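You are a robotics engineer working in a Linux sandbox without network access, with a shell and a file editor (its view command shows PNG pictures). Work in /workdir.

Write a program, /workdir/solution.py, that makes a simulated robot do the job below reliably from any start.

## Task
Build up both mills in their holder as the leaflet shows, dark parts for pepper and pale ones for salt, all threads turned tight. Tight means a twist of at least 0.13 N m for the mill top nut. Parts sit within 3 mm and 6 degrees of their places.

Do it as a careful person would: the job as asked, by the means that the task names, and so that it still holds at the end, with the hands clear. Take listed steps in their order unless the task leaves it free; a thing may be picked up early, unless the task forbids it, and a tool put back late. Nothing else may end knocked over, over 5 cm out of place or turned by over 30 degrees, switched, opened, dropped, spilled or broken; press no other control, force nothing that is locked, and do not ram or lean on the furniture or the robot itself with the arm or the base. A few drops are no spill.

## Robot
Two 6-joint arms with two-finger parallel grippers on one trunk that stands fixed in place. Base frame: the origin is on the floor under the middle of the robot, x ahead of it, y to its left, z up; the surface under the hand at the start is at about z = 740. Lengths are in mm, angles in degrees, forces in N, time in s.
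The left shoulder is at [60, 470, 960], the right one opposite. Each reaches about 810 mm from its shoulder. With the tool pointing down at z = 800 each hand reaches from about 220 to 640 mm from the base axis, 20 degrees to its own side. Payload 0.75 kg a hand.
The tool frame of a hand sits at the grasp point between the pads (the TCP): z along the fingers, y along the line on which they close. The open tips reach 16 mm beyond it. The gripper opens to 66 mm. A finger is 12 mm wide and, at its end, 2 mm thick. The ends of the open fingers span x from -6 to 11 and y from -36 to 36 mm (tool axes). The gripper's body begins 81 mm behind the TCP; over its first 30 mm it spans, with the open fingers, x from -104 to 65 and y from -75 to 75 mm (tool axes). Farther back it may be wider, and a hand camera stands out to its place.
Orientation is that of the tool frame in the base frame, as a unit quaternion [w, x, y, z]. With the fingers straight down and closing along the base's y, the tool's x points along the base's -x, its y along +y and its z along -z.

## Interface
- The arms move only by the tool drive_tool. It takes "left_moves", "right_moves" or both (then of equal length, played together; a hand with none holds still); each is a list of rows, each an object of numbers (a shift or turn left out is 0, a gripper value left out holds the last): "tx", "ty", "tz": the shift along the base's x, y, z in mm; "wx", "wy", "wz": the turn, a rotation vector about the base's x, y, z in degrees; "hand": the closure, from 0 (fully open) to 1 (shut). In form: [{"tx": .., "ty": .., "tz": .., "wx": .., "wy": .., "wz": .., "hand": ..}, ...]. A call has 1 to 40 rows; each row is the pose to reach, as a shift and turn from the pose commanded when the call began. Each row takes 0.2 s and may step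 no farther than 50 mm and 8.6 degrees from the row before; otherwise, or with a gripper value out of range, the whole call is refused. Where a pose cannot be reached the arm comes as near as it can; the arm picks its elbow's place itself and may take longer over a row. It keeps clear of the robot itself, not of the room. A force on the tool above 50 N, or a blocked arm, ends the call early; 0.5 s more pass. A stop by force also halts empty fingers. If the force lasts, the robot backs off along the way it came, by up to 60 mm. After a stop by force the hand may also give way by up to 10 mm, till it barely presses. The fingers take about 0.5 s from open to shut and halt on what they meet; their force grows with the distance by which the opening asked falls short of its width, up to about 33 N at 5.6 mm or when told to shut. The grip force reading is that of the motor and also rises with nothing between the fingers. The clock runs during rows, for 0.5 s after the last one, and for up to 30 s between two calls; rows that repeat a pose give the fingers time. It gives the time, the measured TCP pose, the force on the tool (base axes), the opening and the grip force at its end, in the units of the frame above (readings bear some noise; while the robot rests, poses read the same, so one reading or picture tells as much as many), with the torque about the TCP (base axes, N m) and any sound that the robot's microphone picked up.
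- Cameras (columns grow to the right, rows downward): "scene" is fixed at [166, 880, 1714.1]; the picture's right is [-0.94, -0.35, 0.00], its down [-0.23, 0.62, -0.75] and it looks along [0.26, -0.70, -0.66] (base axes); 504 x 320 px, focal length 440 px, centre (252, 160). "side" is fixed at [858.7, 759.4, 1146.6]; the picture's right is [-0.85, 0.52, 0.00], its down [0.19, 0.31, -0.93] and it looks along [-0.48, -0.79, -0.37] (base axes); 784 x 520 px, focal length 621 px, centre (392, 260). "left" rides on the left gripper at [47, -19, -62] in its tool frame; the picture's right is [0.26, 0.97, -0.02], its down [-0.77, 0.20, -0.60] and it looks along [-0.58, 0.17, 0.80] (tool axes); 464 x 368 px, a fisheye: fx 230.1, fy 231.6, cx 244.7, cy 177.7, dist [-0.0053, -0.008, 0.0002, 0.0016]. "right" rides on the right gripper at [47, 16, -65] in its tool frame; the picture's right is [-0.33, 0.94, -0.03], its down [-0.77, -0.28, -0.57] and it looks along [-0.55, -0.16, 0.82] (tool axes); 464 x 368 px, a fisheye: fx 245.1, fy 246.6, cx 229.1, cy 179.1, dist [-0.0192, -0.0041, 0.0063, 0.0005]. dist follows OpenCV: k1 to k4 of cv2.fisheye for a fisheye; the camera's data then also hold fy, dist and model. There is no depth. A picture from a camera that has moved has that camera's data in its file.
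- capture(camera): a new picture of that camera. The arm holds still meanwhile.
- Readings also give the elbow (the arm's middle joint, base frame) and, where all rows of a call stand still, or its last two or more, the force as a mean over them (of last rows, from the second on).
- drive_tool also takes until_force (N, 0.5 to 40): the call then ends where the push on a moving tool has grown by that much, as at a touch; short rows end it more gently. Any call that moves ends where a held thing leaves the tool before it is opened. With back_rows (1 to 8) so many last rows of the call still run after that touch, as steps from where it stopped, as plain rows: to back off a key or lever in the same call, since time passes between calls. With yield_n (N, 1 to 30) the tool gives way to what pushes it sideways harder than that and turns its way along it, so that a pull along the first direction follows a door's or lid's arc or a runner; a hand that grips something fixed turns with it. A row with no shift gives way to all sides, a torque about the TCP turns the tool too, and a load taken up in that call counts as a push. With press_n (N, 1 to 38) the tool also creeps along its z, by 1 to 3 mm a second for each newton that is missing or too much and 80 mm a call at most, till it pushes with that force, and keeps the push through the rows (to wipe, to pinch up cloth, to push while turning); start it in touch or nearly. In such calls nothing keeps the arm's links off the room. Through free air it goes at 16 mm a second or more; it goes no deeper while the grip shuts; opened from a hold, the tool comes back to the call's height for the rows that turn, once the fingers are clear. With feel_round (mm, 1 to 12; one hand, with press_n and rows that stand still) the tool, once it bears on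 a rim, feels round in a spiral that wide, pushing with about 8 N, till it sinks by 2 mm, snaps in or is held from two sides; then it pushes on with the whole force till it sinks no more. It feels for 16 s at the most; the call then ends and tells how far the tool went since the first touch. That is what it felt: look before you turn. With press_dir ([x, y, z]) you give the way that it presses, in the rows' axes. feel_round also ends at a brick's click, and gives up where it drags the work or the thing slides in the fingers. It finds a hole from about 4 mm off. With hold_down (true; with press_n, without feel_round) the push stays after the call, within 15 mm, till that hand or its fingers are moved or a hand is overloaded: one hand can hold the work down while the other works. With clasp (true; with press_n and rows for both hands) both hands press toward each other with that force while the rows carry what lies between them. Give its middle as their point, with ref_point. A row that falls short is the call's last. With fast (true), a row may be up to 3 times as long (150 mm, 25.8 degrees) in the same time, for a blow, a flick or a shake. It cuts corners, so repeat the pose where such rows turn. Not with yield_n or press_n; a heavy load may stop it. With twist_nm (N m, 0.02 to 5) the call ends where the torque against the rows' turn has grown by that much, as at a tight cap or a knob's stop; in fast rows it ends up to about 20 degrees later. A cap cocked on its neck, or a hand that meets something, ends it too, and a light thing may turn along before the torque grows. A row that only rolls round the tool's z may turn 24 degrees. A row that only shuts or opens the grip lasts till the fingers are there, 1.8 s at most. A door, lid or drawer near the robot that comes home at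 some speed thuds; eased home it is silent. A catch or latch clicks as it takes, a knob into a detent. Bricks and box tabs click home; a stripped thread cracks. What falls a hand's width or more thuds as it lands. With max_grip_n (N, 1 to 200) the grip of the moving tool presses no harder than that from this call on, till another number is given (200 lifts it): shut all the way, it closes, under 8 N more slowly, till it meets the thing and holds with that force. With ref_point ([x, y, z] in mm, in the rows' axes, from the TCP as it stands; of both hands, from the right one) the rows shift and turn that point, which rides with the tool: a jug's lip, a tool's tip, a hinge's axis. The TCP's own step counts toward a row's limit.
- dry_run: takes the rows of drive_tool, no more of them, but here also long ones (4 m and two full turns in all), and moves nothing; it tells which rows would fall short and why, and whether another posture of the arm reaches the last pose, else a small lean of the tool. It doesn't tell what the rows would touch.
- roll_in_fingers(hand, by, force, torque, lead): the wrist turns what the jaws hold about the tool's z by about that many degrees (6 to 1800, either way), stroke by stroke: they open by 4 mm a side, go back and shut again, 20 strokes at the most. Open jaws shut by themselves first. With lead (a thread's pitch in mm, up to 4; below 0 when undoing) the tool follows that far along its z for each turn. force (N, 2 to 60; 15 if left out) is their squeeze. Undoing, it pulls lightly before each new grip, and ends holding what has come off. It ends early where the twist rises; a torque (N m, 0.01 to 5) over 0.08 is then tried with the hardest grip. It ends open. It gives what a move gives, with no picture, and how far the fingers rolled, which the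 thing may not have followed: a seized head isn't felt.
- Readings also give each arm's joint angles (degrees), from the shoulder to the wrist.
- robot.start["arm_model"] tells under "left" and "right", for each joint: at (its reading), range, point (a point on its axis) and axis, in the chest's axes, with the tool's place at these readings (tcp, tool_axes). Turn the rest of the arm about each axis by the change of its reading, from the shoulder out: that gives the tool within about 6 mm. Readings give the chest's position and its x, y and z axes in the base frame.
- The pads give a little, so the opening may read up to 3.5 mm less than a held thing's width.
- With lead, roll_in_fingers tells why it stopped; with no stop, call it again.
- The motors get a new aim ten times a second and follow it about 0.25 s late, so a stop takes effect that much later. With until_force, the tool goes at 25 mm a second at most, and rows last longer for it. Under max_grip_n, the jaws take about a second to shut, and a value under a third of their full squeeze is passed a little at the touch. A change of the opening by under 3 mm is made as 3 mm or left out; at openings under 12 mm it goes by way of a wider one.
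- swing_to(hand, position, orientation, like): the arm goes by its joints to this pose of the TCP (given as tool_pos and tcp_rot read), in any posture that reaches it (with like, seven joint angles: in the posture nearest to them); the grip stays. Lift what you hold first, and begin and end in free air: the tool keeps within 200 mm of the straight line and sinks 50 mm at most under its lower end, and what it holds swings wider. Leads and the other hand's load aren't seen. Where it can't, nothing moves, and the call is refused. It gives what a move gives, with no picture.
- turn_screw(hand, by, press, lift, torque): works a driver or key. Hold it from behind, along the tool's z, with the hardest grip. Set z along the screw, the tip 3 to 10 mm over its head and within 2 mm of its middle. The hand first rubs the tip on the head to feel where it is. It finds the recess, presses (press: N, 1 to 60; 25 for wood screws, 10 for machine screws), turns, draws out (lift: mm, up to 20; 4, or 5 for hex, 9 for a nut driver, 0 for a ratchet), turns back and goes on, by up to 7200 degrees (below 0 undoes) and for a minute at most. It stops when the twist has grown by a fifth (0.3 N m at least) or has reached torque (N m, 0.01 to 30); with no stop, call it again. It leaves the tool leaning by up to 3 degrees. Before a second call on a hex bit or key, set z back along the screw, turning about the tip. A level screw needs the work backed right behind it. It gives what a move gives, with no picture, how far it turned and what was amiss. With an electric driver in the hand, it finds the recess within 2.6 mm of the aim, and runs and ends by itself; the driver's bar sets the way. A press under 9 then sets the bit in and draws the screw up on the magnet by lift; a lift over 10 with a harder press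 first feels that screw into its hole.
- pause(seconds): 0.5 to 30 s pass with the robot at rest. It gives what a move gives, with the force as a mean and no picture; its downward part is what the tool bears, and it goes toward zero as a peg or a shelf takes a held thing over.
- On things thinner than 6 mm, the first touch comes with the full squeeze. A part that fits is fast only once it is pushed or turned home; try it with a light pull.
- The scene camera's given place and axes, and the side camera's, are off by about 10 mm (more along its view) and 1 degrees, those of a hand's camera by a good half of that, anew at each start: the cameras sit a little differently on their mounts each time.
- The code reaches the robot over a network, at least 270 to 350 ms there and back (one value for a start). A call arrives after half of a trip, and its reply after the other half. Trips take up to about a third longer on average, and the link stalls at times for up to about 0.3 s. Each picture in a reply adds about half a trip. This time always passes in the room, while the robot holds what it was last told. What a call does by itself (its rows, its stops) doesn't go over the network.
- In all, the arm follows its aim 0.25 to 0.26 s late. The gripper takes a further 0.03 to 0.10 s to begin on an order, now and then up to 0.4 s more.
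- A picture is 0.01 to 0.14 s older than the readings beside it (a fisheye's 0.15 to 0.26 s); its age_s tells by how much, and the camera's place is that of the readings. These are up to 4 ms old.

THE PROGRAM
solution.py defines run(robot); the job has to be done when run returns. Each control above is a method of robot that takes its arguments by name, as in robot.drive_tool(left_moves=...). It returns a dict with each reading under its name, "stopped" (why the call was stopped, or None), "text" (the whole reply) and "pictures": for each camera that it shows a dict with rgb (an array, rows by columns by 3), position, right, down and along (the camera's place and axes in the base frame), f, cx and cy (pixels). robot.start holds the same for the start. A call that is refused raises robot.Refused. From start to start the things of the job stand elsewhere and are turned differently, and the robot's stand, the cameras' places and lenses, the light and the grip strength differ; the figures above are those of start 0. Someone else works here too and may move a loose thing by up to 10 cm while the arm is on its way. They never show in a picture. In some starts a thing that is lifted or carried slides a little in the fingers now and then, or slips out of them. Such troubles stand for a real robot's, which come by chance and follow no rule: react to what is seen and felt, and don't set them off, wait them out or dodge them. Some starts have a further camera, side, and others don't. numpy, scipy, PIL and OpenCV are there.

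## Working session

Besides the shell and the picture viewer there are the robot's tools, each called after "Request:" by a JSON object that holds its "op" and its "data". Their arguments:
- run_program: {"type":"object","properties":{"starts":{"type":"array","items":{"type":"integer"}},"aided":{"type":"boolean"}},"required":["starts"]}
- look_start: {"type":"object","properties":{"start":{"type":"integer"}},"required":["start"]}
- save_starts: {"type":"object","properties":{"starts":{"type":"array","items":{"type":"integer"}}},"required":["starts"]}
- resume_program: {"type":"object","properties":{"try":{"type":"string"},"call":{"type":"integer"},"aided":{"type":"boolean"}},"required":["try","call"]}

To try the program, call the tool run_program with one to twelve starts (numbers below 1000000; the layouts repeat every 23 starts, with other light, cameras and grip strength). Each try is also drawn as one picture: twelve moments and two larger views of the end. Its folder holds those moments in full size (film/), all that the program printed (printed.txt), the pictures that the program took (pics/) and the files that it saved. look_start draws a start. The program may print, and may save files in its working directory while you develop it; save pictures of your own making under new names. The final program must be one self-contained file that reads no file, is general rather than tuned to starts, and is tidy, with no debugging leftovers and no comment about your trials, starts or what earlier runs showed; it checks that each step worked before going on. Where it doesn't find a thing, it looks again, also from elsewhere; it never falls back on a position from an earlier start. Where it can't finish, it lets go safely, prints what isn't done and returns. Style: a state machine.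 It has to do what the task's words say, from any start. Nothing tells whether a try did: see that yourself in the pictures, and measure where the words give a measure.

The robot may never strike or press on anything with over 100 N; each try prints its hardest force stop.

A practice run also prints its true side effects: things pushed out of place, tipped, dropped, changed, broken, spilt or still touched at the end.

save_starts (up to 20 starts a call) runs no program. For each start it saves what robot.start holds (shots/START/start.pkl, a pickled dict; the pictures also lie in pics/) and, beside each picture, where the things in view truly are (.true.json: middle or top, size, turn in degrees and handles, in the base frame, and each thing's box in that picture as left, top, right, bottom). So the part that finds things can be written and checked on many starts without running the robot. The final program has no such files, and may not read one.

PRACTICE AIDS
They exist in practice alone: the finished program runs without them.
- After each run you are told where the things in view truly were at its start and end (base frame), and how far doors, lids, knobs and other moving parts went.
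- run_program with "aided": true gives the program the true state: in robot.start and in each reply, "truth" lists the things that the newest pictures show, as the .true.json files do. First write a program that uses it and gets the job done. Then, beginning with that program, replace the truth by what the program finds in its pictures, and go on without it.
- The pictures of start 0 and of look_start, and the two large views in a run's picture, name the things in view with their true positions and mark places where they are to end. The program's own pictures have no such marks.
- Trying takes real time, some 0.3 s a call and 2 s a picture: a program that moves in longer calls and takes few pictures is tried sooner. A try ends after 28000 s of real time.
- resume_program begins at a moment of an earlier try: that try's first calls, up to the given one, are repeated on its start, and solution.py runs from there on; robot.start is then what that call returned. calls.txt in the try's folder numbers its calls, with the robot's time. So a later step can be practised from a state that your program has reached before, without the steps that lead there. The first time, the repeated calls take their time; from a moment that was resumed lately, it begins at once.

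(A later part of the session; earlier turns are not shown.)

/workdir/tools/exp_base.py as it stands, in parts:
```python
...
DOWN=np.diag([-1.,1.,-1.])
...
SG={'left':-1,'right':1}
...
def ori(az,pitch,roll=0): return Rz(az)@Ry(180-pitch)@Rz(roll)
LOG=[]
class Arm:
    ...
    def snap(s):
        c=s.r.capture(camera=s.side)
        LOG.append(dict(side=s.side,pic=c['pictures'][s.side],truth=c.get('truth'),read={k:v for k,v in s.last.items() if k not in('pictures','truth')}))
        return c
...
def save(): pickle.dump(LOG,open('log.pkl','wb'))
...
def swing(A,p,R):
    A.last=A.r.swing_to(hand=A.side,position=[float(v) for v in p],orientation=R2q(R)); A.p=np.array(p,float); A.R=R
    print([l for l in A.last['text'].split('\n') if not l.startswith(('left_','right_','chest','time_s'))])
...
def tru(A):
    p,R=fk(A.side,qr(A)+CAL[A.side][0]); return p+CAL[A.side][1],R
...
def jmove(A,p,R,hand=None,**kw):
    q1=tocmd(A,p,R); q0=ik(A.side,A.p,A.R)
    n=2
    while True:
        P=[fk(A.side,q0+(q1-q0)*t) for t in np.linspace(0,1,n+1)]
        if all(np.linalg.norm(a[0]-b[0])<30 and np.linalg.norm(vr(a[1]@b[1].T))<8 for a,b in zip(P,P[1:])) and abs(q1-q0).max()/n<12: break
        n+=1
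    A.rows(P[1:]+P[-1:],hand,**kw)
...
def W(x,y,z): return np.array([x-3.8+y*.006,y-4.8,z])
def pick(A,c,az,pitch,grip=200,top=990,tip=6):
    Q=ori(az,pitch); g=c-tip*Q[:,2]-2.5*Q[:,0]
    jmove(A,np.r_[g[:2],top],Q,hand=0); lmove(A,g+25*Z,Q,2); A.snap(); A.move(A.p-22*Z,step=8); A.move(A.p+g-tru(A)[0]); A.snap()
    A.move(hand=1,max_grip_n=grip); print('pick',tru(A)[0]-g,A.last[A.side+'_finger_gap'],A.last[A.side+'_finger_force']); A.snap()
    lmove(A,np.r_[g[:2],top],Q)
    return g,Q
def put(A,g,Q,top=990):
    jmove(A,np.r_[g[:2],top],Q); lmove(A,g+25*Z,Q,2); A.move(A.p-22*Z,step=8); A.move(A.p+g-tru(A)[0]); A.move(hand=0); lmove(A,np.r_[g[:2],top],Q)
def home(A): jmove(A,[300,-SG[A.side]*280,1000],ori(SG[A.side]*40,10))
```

```bash
cd /workdir; ls runs runs/009_start5 runs/009_start5/pics; cat tools/exp_base.py; cat tools/mont.py; cat tools/geo.py
```

```text
runs:
002_start1
004_start0
005_start2
005_start5
006_start5
007_start5
008_start5
009_start5

runs/009_start5:
calls.txt
film
film.png
log.pkl
pics
printed.txt
solution.py

runs/009_start5/pics:
000_left.json
000_left.png
000_right.json
000_right.png
000_scene.json
000_scene.png
000_side.json
000_side.png
007_right.json
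007_right.png
011_right.json
011_right.png
013_right.json
013_right.png
018_right.json
018_right.png
022_left.json
022_left.png
028_left.json
028_left.png
import numpy as np, pickle, time
from scipy.spatial.transform import Rotation as Rot
np.set_printoptions(precision=2,suppress=True,linewidth=200)
DOWN=np.diag([-1.,1.,-1.])
def q2R(q): return Rot.from_quat([q[1],q[2],q[3],q[0]]).as_matrix()
def rv(v): return Rot.from_rotvec(np.radians(v)).as_matrix()
def vr(R): return np.degrees(Rot.from_matrix(R).as_rotvec())
def Rz(a): return rv([0,0,a])
def Ry(a): return rv([0,a,0])
UP,FORE,HAND,BEND=np.hypot(300,60),300.,200.,np.degrees(np.arctan2(60,300))-0.085
UP=305.85
SH={'left':np.array([60,470,960.]),'right':np.array([60,-470,960.])}
SG={'left':-1,'right':1}
def fk(side,q):
    s=SG[side]; A=Rz(s*q[0]); B=A@Ry(q[1]+q[2]); R=B@Rz(s*q[3])@Ry(q[4])@Rz(s*q[5])
    return SH[side]+UP*(A@Ry(q[1]+BEND))[:,2]+FORE*B[:,2]+HAND*R[:,2],R
def ik(side,p,R,near=None):
    s=SG[side]; w=p-HAND*R[:,2]-SH[side]; d=np.linalg.norm(w)
    c=(d*d-UP*UP-FORE*FORE)/(2*UP*FORE)
    if c>1: return None
    e=np.arccos(c); a=np.arctan2(np.hypot(w[0],w[1]),w[2])-np.arctan2(FORE*np.sin(e),UP+FORE*np.cos(e))
    q0=np.degrees(np.arctan2(w[1],w[0])); q1=np.degrees(a)-BEND; q2=np.degrees(e)+BEND
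    M=(Rz(q0)@Ry(q1+q2)).T@R
    q3,q4,q5=np.degrees([np.arctan2(M[1,2],M[0,2]),np.arccos(np.clip(M[2,2],-1,1)),np.arctan2(M[2,1],-M[2,0])])
    q=np.array([s*q0,q1,q2,s*q3,q4,s*q5])
    if near is not None:
        alt=q+[0,0,0,180,-2*q[4],180]
        c=[near+(x-near+180)%360-180 for x in (q,alt)]
        q=min(c,key=lambda x:abs(x-near).sum())
    return q
def ori(az,pitch,roll=0): return Rz(az)@Ry(180-pitch)@Rz(roll)
LOG=[]
class Arm:
    def __init__(s,robot,side):
        s.r=robot; s.side=side; s.last=robot.start
        s.p=np.array(robot.start[side+'_tool_pos'],float); s.R=q2R(robot.start[side+'_tcp_rot'])
    def pos(s): return np.array(s.last[s.side+'_tool_pos'])
    def rot(s): return q2R(s.last[s.side+'_tcp_rot'])
    def q(s): return np.delete(s.last[s.side+'_joint angles'],2)
    def rows(s,poses,hand=None,**kw):
        rows=[]
        for p,R in poses:
            row=dict(zip(('tx','ty','tz','wx','wy','wz'),map(float,np.r_[p-s.p,vr(R@s.R.T)])))
            if hand is not None: row['hand']=hand
            rows.append(row)
        s.last=s.r.drive_tool(**{s.side+'_moves':rows},**kw)
        s.p,s.R=poses[-1]
        LOG.append(dict(side=s.side,cp=s.p,cR=s.R,read={k:v for k,v in s.last.items() if k not in('pictures',)}))
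        extra=[l for l in s.last['text'].split('\n') if not l.startswith(('left_','right_','chest','time_s')) and 'joints allow' not in l]
        if extra: print('   >>',extra)
        return s.last
    def move(s,p=None,R=None,hand=None,step=35,astep=8,hold=1,**kw):
        p=s.p if p is None else np.array(p,float); R=s.R if R is None else R
        assert ik(s.side,p,R) is not None,p
        d=p-s.p; w=vr(R@s.R.T)
        n=max(1,int(np.ceil(max(np.linalg.norm(d)/step,np.linalg.norm(w)/astep))))
        return s.rows([(s.p+d*i/n,rv(w*i/n)@s.R) for i in list(range(1,n+1))+[n]*hold],hand,**kw)
    def snap(s):
        c=s.r.capture(camera=s.side)
        LOG.append(dict(side=s.side,pic=c['pictures'][s.side],truth=c.get('truth'),read={k:v for k,v in s.last.items() if k not in('pictures','truth')}))
        return c
    def show(s,tag=''):
        l=s.last;k=s.side
        print(tag,'t',l['time_s'],'cmd',s.p.round(1),'err',(s.pos()-s.p).round(1),vr(s.rot()@s.R.T).round(1),'dq',(ik(k,s.pos(),s.rot(),s.q())-ik(k,s.p,s.R,s.q())).round(2),'F',l[k+'_contact_force'],'gap',l[k+'_finger_gap'],l[k+'_finger_force'],l['stopped'] or '')
def save(): pickle.dump(LOG,open('log.pkl','wb'))
def R2q(R):
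    x,y,z,w=Rot.from_matrix(R).as_quat(); return [float(w),float(x),float(y),float(z)]
def swing(A,p,R):
    A.last=A.r.swing_to(hand=A.side,position=[float(v) for v in p],orientation=R2q(R)); A.p=np.array(p,float); A.R=R
    print([l for l in A.last['text'].split('\n') if not l.startswith(('left_','right_','chest','time_s'))])
def qr(A): return ik(A.side,A.pos(),A.rot(),A.q())
Z=np.array([0,0,1.])
CAL={'left':(np.array([-0.24,0.29,0.07,1.99,0.98,-2.27]),np.array([3.8,0.64,2.62]),[0.34,-0.33,0.04,-1.4,2.36,-0.98]),'right':(np.array([0.38,0.25,-0.6,-2.43,1.76,-1.59]),np.array([-3.8,-0.64,-2.62]),[-0.32,0.22,-0.13,-6.31,3.73,-5.81])}
def tru(A):
    p,R=fk(A.side,qr(A)+CAL[A.side][0]); return p+CAL[A.side][1],R
def tocmd(A,p,R): return ik(A.side,np.array(p,float)-CAL[A.side][1],R)-CAL[A.side][0]-[0,.5,.3,0,0,0]
def jmove(A,p,R,hand=None,**kw):
    q1=tocmd(A,p,R); q0=ik(A.side,A.p,A.R)
    n=2
    while True:
        P=[fk(A.side,q0+(q1-q0)*t) for t in np.linspace(0,1,n+1)]
        if all(np.linalg.norm(a[0]-b[0])<30 and np.linalg.norm(vr(a[1]@b[1].T))<8 for a,b in zip(P,P[1:])) and abs(q1-q0).max()/n<12: break
        n+=1
    A.rows(P[1:]+P[-1:],hand,**kw)
def lmove(A,p,R,fix=0,step=15,**kw):
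    A.move(*fk(A.side,tocmd(A,p,R)),step=step,**kw)
    for i in range(fix):
        e=p-tru(A)[0]
        if np.linalg.norm(e)<.8: break
        A.move(A.p+e)
def W(x,y,z): return np.array([x-3.8+y*.006,y-4.8,z])
def pick(A,c,az,pitch,grip=200,top=990,tip=6):
    Q=ori(az,pitch); g=c-tip*Q[:,2]-2.5*Q[:,0]
    jmove(A,np.r_[g[:2],top],Q,hand=0); lmove(A,g+25*Z,Q,2); A.snap(); A.move(A.p-22*Z,step=8); A.move(A.p+g-tru(A)[0]); A.snap()
    A.move(hand=1,max_grip_n=grip); print('pick',tru(A)[0]-g,A.last[A.side+'_finger_gap'],A.last[A.side+'_finger_force']); A.snap()
    lmove(A,np.r_[g[:2],top],Q)
    return g,Q
def put(A,g,Q,top=990):
    jmove(A,np.r_[g[:2],top],Q); lmove(A,g+25*Z,Q,2); A.move(A.p-22*Z,step=8); A.move(A.p+g-tru(A)[0]); A.move(hand=0); lmove(A,np.r_[g[:2],top],Q)
def home(A): jmove(A,[300,-SG[A.side]*280,1000],ori(SG[A.side]*40,10))
import sys,cv2,numpy as np,os
# usage: mont.py out cols scale rot files...
out,cols,sc,rot=sys.argv[1],int(sys.argv[2]),float(sys.argv[3]),int(sys.argv[4])
ims=[]
for f in sys.argv[5:]:
    i=cv2.imread(f)
    if rot: i=i[::-1,::-1]
    i=cv2.resize(i,None,fx=sc,fy=sc,interpolation=cv2.INTER_CUBIC if sc>1 else cv2.INTER_AREA)
    cv2.putText(i,os.path.basename(f)[:-4],(4,14),0,0.5,(0,255,255),1)
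    ims.append(i)
h=max(i.shape[0] for i in ims); w=max(i.shape[1] for i in ims)
ims=[np.pad(i,((0,h-i.shape[0]),(0,w-i.shape[1]),(0,0))) for i in ims]
while len(ims)%cols: ims.append(ims[0]*0)
cv2.imwrite(out,np.vstack([np.hstack(ims[i:i+cols]) for i in range(0,len(ims),cols)]))
import numpy as np
from scipy.spatial.transform import Rotation as Rot
def q2R(q): return Rot.from_quat([q[1],q[2],q[3],q[0]]).as_matrix()
def rv(v): return Rot.from_rotvec(np.radians(v)).as_matrix()
def vr(R): return np.degrees(Rot.from_matrix(R).as_rotvec())
def camR(p):
    u,_,v=np.linalg.svd(np.array([p['right'],p['down'],p['along']]).T); return u@v
def proj(p,X):
    r=np.hypot(X[...,0],X[...,1])+1e-9
    if 'dist' in p:
        t=np.arctan2(r,X[...,2]); k=p['dist']; t2=t*t
        d=t*(1+t2*(k[0]+t2*(k[1]+t2*(k[2]+t2*k[3]))))/r
    else: d=1/X[...,2]
    return np.stack([p['cx']+p['f']*d*X[...,0],p['cy']+p.get('fy',p['f'])*d*X[...,1]],-1)
def rays(p,uv):
    uv=np.asarray(uv,float)
    x=(uv[...,0]-p['cx'])/p['f']; y=(uv[...,1]-p['cy'])/p.get('fy',p['f'])
    if 'dist' not in p:
        v=np.stack([x,y,np.ones_like(x)],-1); return v/np.linalg.norm(v,axis=-1,keepdims=True)
    d=np.hypot(x,y)+1e-9; t=d.copy(); k=p['dist']
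    for _ in range(8):
        t2=t*t; t=d/(1+t2*(k[0]+t2*(k[1]+t2*(k[2]+t2*k[3]))))
    return np.stack([np.sin(t)*x/d,np.sin(t)*y/d,np.cos(t)],-1)
```

```bash
cd /workdir; tail -60 solution.py; cat runs/009_start5/printed.txt | tail -30
```

```text
    def show(s,tag=''):
        l=s.last;k=s.side
        print(tag,'t',l['time_s'],'cmd',s.p.round(1),'err',(s.pos()-s.p).round(1),vr(s.rot()@s.R.T).round(1),'dq',(ik(k,s.pos(),s.rot(),s.q())-ik(k,s.p,s.R,s.q())).round(2),'F',l[k+'_contact_force'],'gap',l[k+'_finger_gap'],l[k+'_finger_force'],l['stopped'] or '')
def save(): pickle.dump(LOG,open('log.pkl','wb'))
def R2q(R):
    x,y,z,w=Rot.from_matrix(R).as_quat(); return [float(w),float(x),float(y),float(z)]
def swing(A,p,R):
    A.last=A.r.swing_to(hand=A.side,position=[float(v) for v in p],orientation=R2q(R)); A.p=np.array(p,float); A.R=R
    print([l for l in A.last['text'].split('\n') if not l.startswith(('left_','right_','chest','time_s'))])
def qr(A): return ik(A.side,A.pos(),A.rot(),A.q())
Z=np.array([0,0,1.])
CAL={'left':(np.array([-0.24,0.29,0.07,1.99,0.98,-2.27]),np.array([3.8,0.64,2.62]),[0.34,-0.33,0.04,-1.4,2.36,-0.98]),'right':(np.array([0.38,0.25,-0.6,-2.43,1.76,-1.59]),np.array([-3.8,-0.64,-2.62]),[-0.32,0.22,-0.13,-6.31,3.73,-5.81])}
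def tru(A):
    p,R=fk(A.side,qr(A)+CAL[A.side][0]); return p+CAL[A.side][1],R
def tocmd(A,p,R): return ik(A.side,np.array(p,float)-CAL[A.side][1],R)-CAL[A.side][0]-[0,.5,.3,0,0,0]
def jmove(A,p,R,hand=None,**kw):
    q1=tocmd(A,p,R); q0=ik(A.side,A.p,A.R)
    n=2
    while True:
        P=[fk(A.side,q0+(q1-q0)*t) for t in np.linspace(0,1,n+1)]
        if all(np.linalg.norm(a[0]-b[0])<30 and np.linalg.norm(vr(a[1]@b[1].T))<8 for a,b in zip(P,P[1:])) and abs(q1-q0).max()/n<12: break
        n+=1
    A.rows(P[1:]+P[-1:],hand,**kw)
def lmove(A,p,R,fix=0,step=15,**kw):
    A.move(*fk(A.side,tocmd(A,p,R)),step=step,**kw)
    for i in range(fix):
        e=p-tru(A)[0]
        if np.linalg.norm(e)<.8: break
        A.move(A.p+e)
def W(x,y,z): return np.array([x-3.8+y*.006,y-4.8,z])
def pick(A,c,az,pitch,grip=200,top=990,tip=6):
    Q=ori(az,pitch); g=c-tip*Q[:,2]-2.5*Q[:,0]
    jmove(A,np.r_[g[:2],top],Q,hand=0); lmove(A,g+25*Z,Q,2); A.snap(); A.move(A.p-22*Z,step=8); A.move(A.p+g-tru(A)[0]); A.snap()
    A.move(hand=1,max_grip_n=grip); print('pick',tru(A)[0]-g,A.last[A.side+'_finger_gap'],A.last[A.side+'_finger_force']); A.snap()
    lmove(A,np.r_[g[:2],top],Q)
    return g,Q
def put(A,g,Q,top=990):
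    jmove(A,np.r_[g[:2],top],Q); lmove(A,g+25*Z,Q,2); A.move(A.p-22*Z,step=8); A.move(A.p+g-tru(A)[0]); A.move(hand=0); lmove(A,np.r_[g[:2],top],Q)
def home(A): jmove(A,[300,-SG[A.side]*280,1000],ori(SG[A.side]*40,10))
def run(robot):
    t0=time.time()
    L=Arm(robot,'left'); R=Arm(robot,'right')
    swing(L,[300,280,1000],DOWN); swing(R,[300,-280,1000],DOWN)
    def look(A,tag):
        A.last=robot.pause(seconds=.5); A.snap(); LOG[-1]['tag']=tag
    def show(A,B,tag,pitch,drop):
        s=SG[A.side]
        jmove(A,[380,0,940+drop/2],ori(s*20,pitch)); look(A,tag+' own')
        Q=ori(-s*75,35)
        jmove(B,np.array([380,0,940])-(55+drop/2)*(Q@[-.58,0,.8]),Q); look(B,tag+' side')
        home(B)
        jmove(A,[380,-s*drop*.8,1020],ori(s*100,75+0*pitch)@Rz(0)) if 0 else jmove(A,[360,-s*(10+drop),1050],ori(s*85,80))
        Q=ori(-s*85,50); p,T=tru(A); c=p+(drop+10)*(T@ori(0,pitch).T@-Z)
        jmove(B,c-65*(Q@[-.58,0,.8])-25*Z,Q); look(B,tag+' under')
        home(B); jmove(A,[380,0,1050],ori(s*40,pitch))
    try:
        for A,B,tag,c,az,pitch,drop in((R,L,'nut',W(434,-246,750),10,0,0),(R,L,'ring',W(415,-412,749),10,0,0),(R,L,'head',W(552,-393,758),10,0,10),(L,R,'guide',W(434,165,754),-30,0,0),(L,R,'spring',W(448,342,752),-20,0,10),(R,L,'body',W(504,-240,825),40,0,80),(L,R,'shaft',W(622,142,870),-40,25,110)):
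            top=960+drop*.8
            g,Q=pick(A,c,az,pitch,top=top,tip=8); show(A,B,tag,pitch,drop); put(A,g,Q,top); home(A)
    finally: save(); print(time.time()-t0)
[]
[]
pick [-1.23  0.07 -0.34] 23.6 33.6
   >> ['left hand out of reach, approached as far as the arm can: row 11 (row 11: the arm would meet the other arm; short by 16.0 mm and 5.0 degrees)']
43.503655195236206
Traceback (most recent call last):
  File "solution.py", line 120, in run
    g,Q=pick(A,c,az,pitch,top=top,tip=8); show(A,B,tag,pitch,drop); put(A,g,Q,top); home(A)
                                          ~~~~^^^^^^^^^^^^^^^^^^^^
  File "solution.py", line 116, in show
    home(B); jmove(A,[380,0,1050],ori(s*40,pitch))
             ~~~~~^^^^^^^^^^^^^^^^^^^^^^^^^^^^^^^^
  File "solution.py", line 78, in jmove
    q1=tocmd(A,p,R); q0=ik(A.side,A.p,A.R)
  File "solution.py", line 76, in tocmd
    def tocmd(A,p,R): return ik(A.side,np.array(p,float)-CAL[A.side][1],R)-CAL[A.side][0]-[0,.5,.3,0,0,0]
                             ~~~~~~~~~~~~~~~~~~~~~~~~~~~~~~~~~~~~~~~~~~~~~^~~~~~~~~~~~~~~
TypeError: unsupported operand type(s) for -: 'NoneType' and 'float'
```

```bash
cd /workdir; P=runs/009_start5/pics; python tools/mont.py view/a.png 3 1.2 1 $P/007_right.png $P/011_right.png $P/013_right.png $P/018_right.png $P/022_left.png $P/028_left.png
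```

```text
(no output)
```

View /workdir/view/a.png

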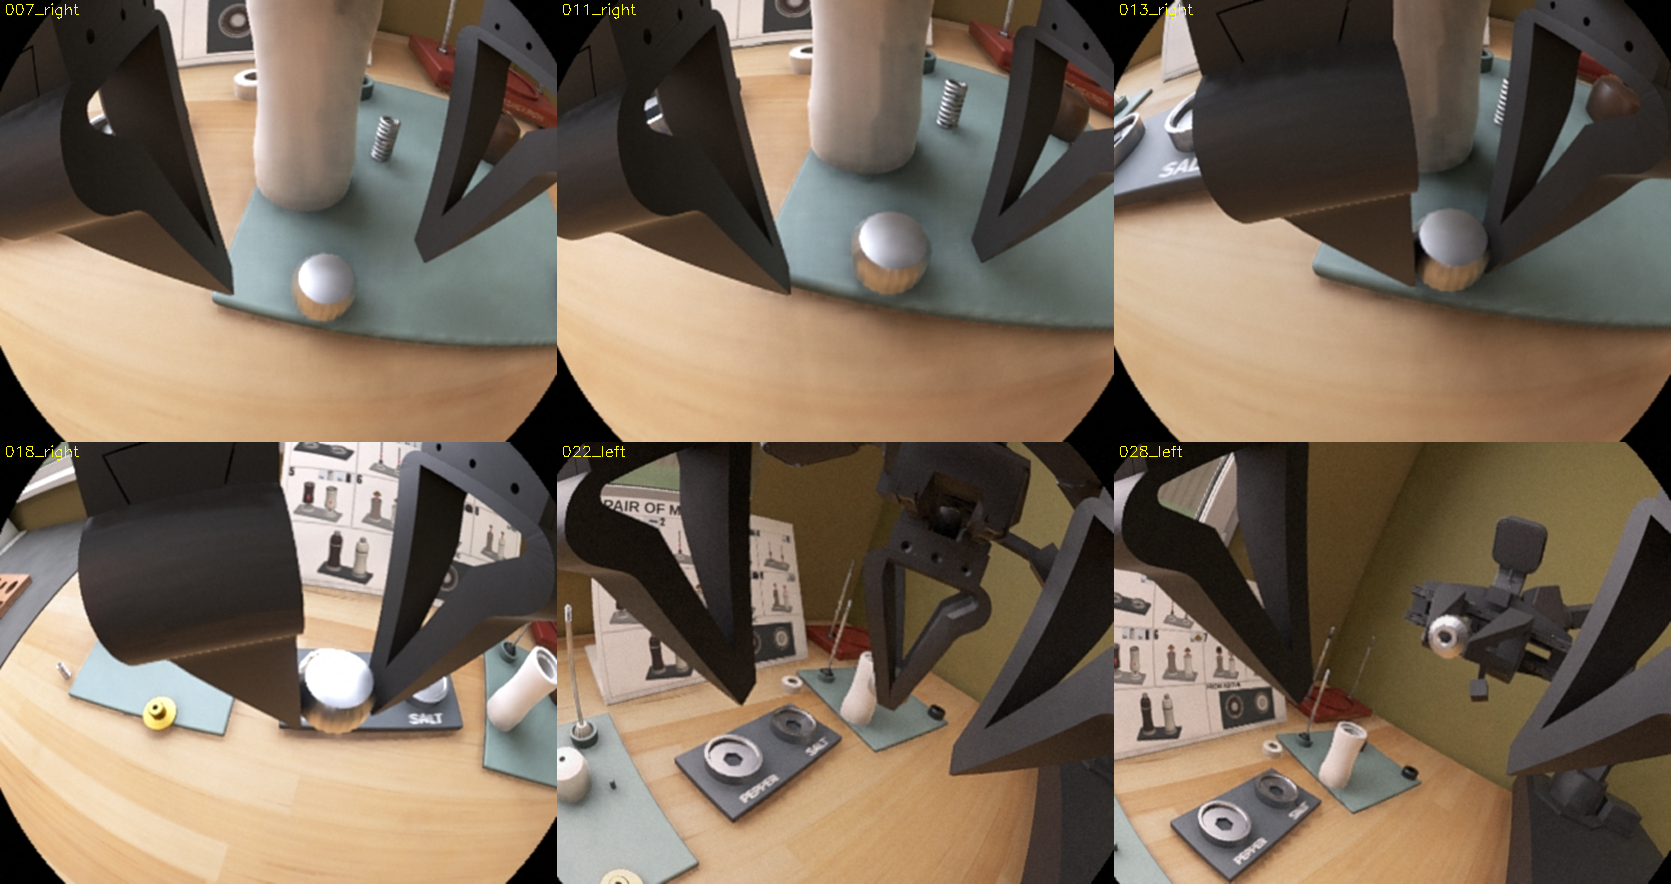

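View /workdir/runs/009_start5/pics/000_side.png

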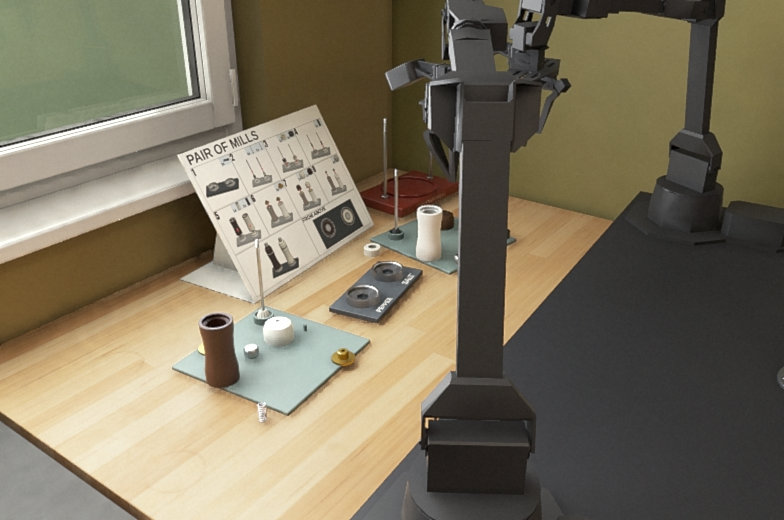

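```bash
cd /workdir; cat > tools/exp_run.py <<'EOF'
def run(robot):
    t0=time.time()
    L=Arm(robot,'left'); R=Arm(robot,'right')
    swing(L,[300,280,1000],DOWN); swing(R,[300,-280,1000],DOWN)
    def look(A,tag):
        A.last=robot.pause(seconds=.5); A.snap(); LOG[-1]['tag']=tag
    def show(A,B,tag,pitch,drop):
        s=SG[A.side]
        jmove(A,[370,-s*20,920+drop/2],ori(s*20,pitch)); look(A,tag+' own')
        Q=ori(-s*50,35)
        jmove(B,np.array([370,-s*20,920])-(55+drop/2)*(Q@[-.58,0,.8]),Q); look(B,tag+' side')
        home(B)
        jmove(A,[360,-s*(10+drop),1020],ori(s*85,80+pitch*.6))
        Q=ori(-s*85,55); p,T=tru(A); c=p+(drop+10)*(T@ori(0,pitch).T@-Z)
        jmove(B,c-50*(Q@[-.58,0,.8])-15*Z,Q); look(B,tag+' under')
        swing(B,[300,s*280,1000],DOWN); jmove(A,[340,-s*100,1030],ori(s*40,pitch))
    try:
        for A,B,tag,c,az,pitch,drop in((R,L,'ring',W(415,-412,749),10,0,0),(R,L,'head',W(552,-393,758),10,0,10),(L,R,'guide',W(434,165,754),-30,0,0),(L,R,'spring',W(448,342,752),-20,0,10),(R,L,'body',W(504,-240,825),40,0,80),(L,R,'shaft',W(622,142,870),-40,25,110)):
            top=960+drop*.8
            g,Q=pick(A,c,az,pitch,top=top,tip=8); show(A,B,tag,pitch,drop); put(A,g,Q,top); home(A)
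    finally: save(); print(time.time()-t0)
EOF
cat tools/exp_base.py tools/exp_run.py > solution.py
cat > tools/fake.py <<'EOF'
# dry check of an exploratory script: perfect kinematic robot
import sys,pickle,numpy as np,runpy
g=runpy.run_path('solution.py')
rv,q2R,R2q,ik=g['rv'],g['q2R'],g['R2q'],g['ik']
class Fake:
    def __init__(s):
        s.start=pickle.load(open('shots/5/start.pkl','rb')); s.st={k:v for k,v in s.start.items() if k!='pictures'}; s.st['text']=''; s.st['stopped']=None; s.n=0
    def drive_tool(s,left_moves=None,right_moves=None,**kw):
        s.n+=1
        for side,m in(('left',left_moves),('right',right_moves)):
            if not m: continue
            assert len(m)<=40
            r=m[-1]; s.st[side+'_tool_pos']=list(np.array(s.st[side+'_tool_pos'])+[r.get(k,0) for k in('tx','ty','tz')])
            s.st[side+'_tcp_rot']=R2q(rv([r.get(k,0) for k in('wx','wy','wz')])@q2R(s.st[side+'_tcp_rot']))
            q=ik(side,np.array(s.st[side+'_tool_pos']),q2R(s.st[side+'_tcp_rot']))
            if q[4]<12 or q[4]>120 or q[1]>68 or abs(q[3])>170 or abs(q[5])>170: print('call',s.n,side,q.round())
        return dict(s.st)
    def swing_to(s,hand,position,orientation,**kw):
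        s.st[hand+'_tool_pos']=position; s.st[hand+'_tcp_rot']=orientation; return dict(s.st)
    def pause(s,seconds): return dict(s.st)
    def roll_in_fingers(s,**kw): return dict(s.st)
    def capture(s,camera): return {'pictures':{camera:None}}
import os; f=Fake(); os.chdir('/tmp'); g['run'](f)
EOF
python tools/fake.py
```

```text
['']
['']
   >> ['']
   >> ['']
   >> ['']
   >> ['']
   >> ['']
   >> ['']
pick [-0.01  0.06 -0.02] 66.0 0.1
   >> ['']
   >> ['']
   >> ['']
   >> ['']
   >> ['']
   >> ['']
['']
   >> ['']
   >> ['']
   >> ['']
   >> ['']
   >> ['']
   >> ['']
   >> ['']
   >> ['']
   >> ['']
   >> ['']
   >> ['']
   >> ['']
   >> ['']
   >> ['']
   >> ['']
pick [-0.01  0.03 -0.01] 66.0 0.1
   >> ['']
   >> ['']
   >> ['']
   >> ['']
   >> ['']
   >> ['']
['']
   >> ['']
   >> ['']
   >> ['']
   >> ['']
   >> ['']
   >> ['']
   >> ['']
   >> ['']
   >> ['']
   >> ['']
   >> ['']
   >> ['']
   >> ['']
   >> ['']
   >> ['']
pick [0.   0.04 0.  ] 66.0 0.0
   >> ['']
   >> ['']
   >> ['']
   >> ['']
   >> ['']
   >> ['']
['']
   >> ['']
   >> ['']
   >> ['']
   >> ['']
   >> ['']
   >> ['']
   >> ['']
   >> ['']
   >> ['']
   >> ['']
   >> ['']
   >> ['']
   >> ['']
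   >> ['']
   >> ['']
pick [-0.    0.05  0.  ] 66.0 0.0
   >> ['']
   >> ['']
   >> ['']
   >> ['']
   >> ['']
   >> ['']
['']
   >> ['']
   >> ['']
   >> ['']
   >> ['']
   >> ['']
   >> ['']
   >> ['']
   >> ['']
   >> ['']
   >> ['']
   >> ['']
   >> ['']
   >> ['']
   >> ['']
   >> ['']
pick [-0.01  0.03 -0.01] 66.0 0.1
   >> ['']
   >> ['']
   >> ['']
   >> ['']
   >> ['']
   >> ['']
['']
   >> ['']
   >> ['']
   >> ['']
   >> ['']
   >> ['']
   >> ['']
   >> ['']
   >> ['']
   >> ['']
0.2941467761993408Traceback (most recent call last):
  File "/workdir/tools/fake.py", line 23, in <module>
    import os; f=Fake(); os.chdir('/tmp'); g['run'](f)
                                           ~~~~~~~~^^^
  File "solution.py", line 120, in run
    g,Q=pick(A,c,az,pitch,top=top,tip=8); show(A,B,tag,pitch,drop); put(A,g,Q,top); home(A)
        ~~~~^^^^^^^^^^^^^^^^^^^^^^^^^^^^
  File "solution.py", line 94, in pick
    jmove(A,np.r_[g[:2],top],Q,hand=0); lmove(A,g+25*Z,Q,2); A.snap(); A.move(A.p-22*Z,step=8); A.move(A.p+g-tru(A)[0]); A.snap()
    ~~~~~^^^^^^^^^^^^^^^^^^^^^^^^^^^^^
  File "solution.py", line 78, in jmove
    q1=tocmd(A,p,R); q0=ik(A.side,A.p,A.R)
  File "solution.py", line 76, in tocmd
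    def tocmd(A,p,R): return ik(A.side,np.array(p,float)-CAL[A.side][1],R)-CAL[A.side][0]-[0,.5,.3,0,0,0]
                             ~~~~~~~~~~~~~~~~~~~~~~~~~~~~~~~~~~~~~~~~~~~~~^~~~~~~~~~~~~~~
TypeError: unsupported operand type(s) for -: 'NoneType' and 'float'
```

```bash
cd /workdir; sed -i "s/W(622,142,870),-40,25,110/W(622,142,870),-35,45,110/; s/top=960+drop\*.8/top=960+drop*.3/; s/80+pitch\*.6/80+pitch*.5/" tools/exp_run.py; cat tools/exp_base.py tools/exp_run.py > solution.py; sed -i "s/s.st\['text'\]=''/s.st['text']='time_s'/" tools/fake.py; python tools/fake.py
```

```text
[]
[]
pick [-0.01  0.06 -0.02] 66.0 0.1
[]
pick [-0.01  0.03 -0.01] 66.0 0.1
[]
pick [0.   0.04 0.  ] 66.0 0.0
[]
pick [-0.    0.05  0.  ] 66.0 0.0
[]
pick [-0.01  0.03 -0.01] 66.0 0.1
[]
pick [ 0.    0.04 -0.  ] 66.0 0.0
[]
0.39418458938598633
```

Request:
{"op": "run_program", "data": {"starts": [5], "aided": true}}

```text
start 5: the program ran to its end; ended at 417 s after 195 calls; force stops 0; side effects: none; picture: runs/010_start5/film.png
truly, at the start (base frame, mm): mill holder middle [512.0, -58.0, 746.0], turned -82.0 degrees; pepper grinder shaft middle [612.0, -284.0, 818.0], turned 159.0 degrees; pepper grinder ring middle [415.0, -412.0, 747.0], turned 97.0 degrees; mill spring middle [448.0, 342.0, 745.0], turned -91.0 degrees; pepper mill body middle [561.0, 306.0, 792.0], turned -24.0 degrees; shaft guide middle [434.0, 165.0, 748.0], turned -140.0 degrees; pepper mill head middle [552.0, -393.0, 757.0], turned 127.0 degrees; salt grinder shaft middle [622.0, 142.0, 818.0], turned -30.0 degrees; salt grinder ring middle [620.0, -202.0, 739.0], turned -46.0 degrees; mill spring middle [524.0, -289.0, 753.0], turned -73.0 degrees; salt mill body middle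 [504.0, -240.0, 792.0], turned 28.0 degrees; shaft guide middle [635.0, 259.0, 748.0], turned -159.0 degrees; salt mill head middle [561.0, 173.0, 757.0], turned 160.0 degrees; mill top nut middle [564.0, 237.0, 749.0], turned -170.0 degrees; mill top nut middle [434.0, -246.0, 749.0], turned 71.0 degrees; parts board middle [542.0, 208.0, 742.0], turned -88.0 degrees
truly, at the end (base frame, mm): mill holder middle [512.0, -58.0, 746.0], turned -82.0 degrees; pepper grinder shaft middle [612.0, -284.0, 818.0], turned 159.0 degrees; pepper grinder ring middle [415.0, -412.0, 747.0], turned 99.0 degrees; mill spring middle [445.0, 342.0, 745.0], turned -109.0 degrees; pepper mill body middle [558.0, 309.0, 792.0], turned -24.0 degrees; shaft guide middle [429.0, 168.0, 748.0], turned -140.0 degrees; pepper mill head middle [553.0, -391.0, 757.0], turned 128.0 degrees; salt grinder shaft middle [664.0, 166.0, 744.0], turned 48.0 degrees; salt grinder ring middle [620.0, -202.0, 739.0], turned -46.0 degrees; mill spring middle [524.0, -289.0, 753.0], turned -73.0 degrees; salt mill body middle [505.0, -240.0, 792.0], turned 34.0 degrees; shaft guide middle [632.0, 261.0, 748.0], turned -160.0 degrees; salt mill head middle [557.0, 175.0, 757.0], turned 160.0 degrees; mill top nut middle [560.0, 239.0, 749.0], turned -171.0 degrees; mill top nut middle [434.0, -246.0, 749.0], turned 71.0 degrees; parts board middle [521.0, -336.0, 742.0], turned -102.0 degrees
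[]
[]
pick [-1.12  0.2  -0.64] 33.8 32.6
   >> ['left hand out of reach, approached as far as the arm can: row 10 (row 10: the arm would meet the other arm; short by 10.0 mm and 2.0 degrees)']
[]
pick [-1.48  0.24 -1.17] 48.3 33.4
   >> ['left hand out of reach, approached as far as the arm can: row 11 (row 11: the arm would meet the other arm; short by 26.0 mm and 6.0 degrees)']
[]
pick [ 0.68  0.9  -0.25] 16.8 33.2
   >> ['right hand out of reach, approached as far as the arm can: row 9 (row 9: the arm would meet the other arm; short by 10.0 mm and 1.0 degrees)']
[]
pick [-0.38  0.44 -1.42] 11.6 32.9
   >> ['right hand out of reach, approached as far as the arm can: row 9 (row 9: the arm would meet the other arm; short by 7.0 mm and 1.0 degrees)']
[]
pick [-0.61 -0.12 -2.24] 47.6 32.9
[]
pick [-0.79  0.51 -1.69] 4.4 33.2
[]
   >> ["left hand out of reach, approached as far as the arm can: row 1 (row 1: the arm can't take that pose from this posture; short by 0.0 mm and 3.0 degrees)"]
380.2558288574219
```

```bash
cd /workdir; cat > tools/tags.py <<'EOF'
import sys,pickle,cv2,numpy as np
L=pickle.load(open(sys.argv[1]+'/log.pkl','rb')); cols=int(sys.argv[2]); sc=float(sys.argv[3])
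ims=[]
for e in L:
    if 'tag' in e and any(k in e['tag'] for k in sys.argv[4:]):
        i=cv2.resize(e['pic']['rgb'][::-1,::-1,::-1],None,fx=sc,fy=sc,interpolation=cv2.INTER_CUBIC); cv2.putText(i,e['tag'],(4,14),0,.5,(0,255,255)); ims.append(i)
while len(ims)%cols: ims.append(ims[0]*0)
cv2.imwrite('view/a.png',np.vstack([np.hstack(ims[i:i+cols]) for i in range(0,len(ims),cols)]))
EOF
python tools/tags.py runs/010_start5 3 1.1 ring head guide; cp view/a.png view/b.png;  python tools/tags.py runs/010_start5 3 1.1 spring body shaft
```

```text
(no output)
```

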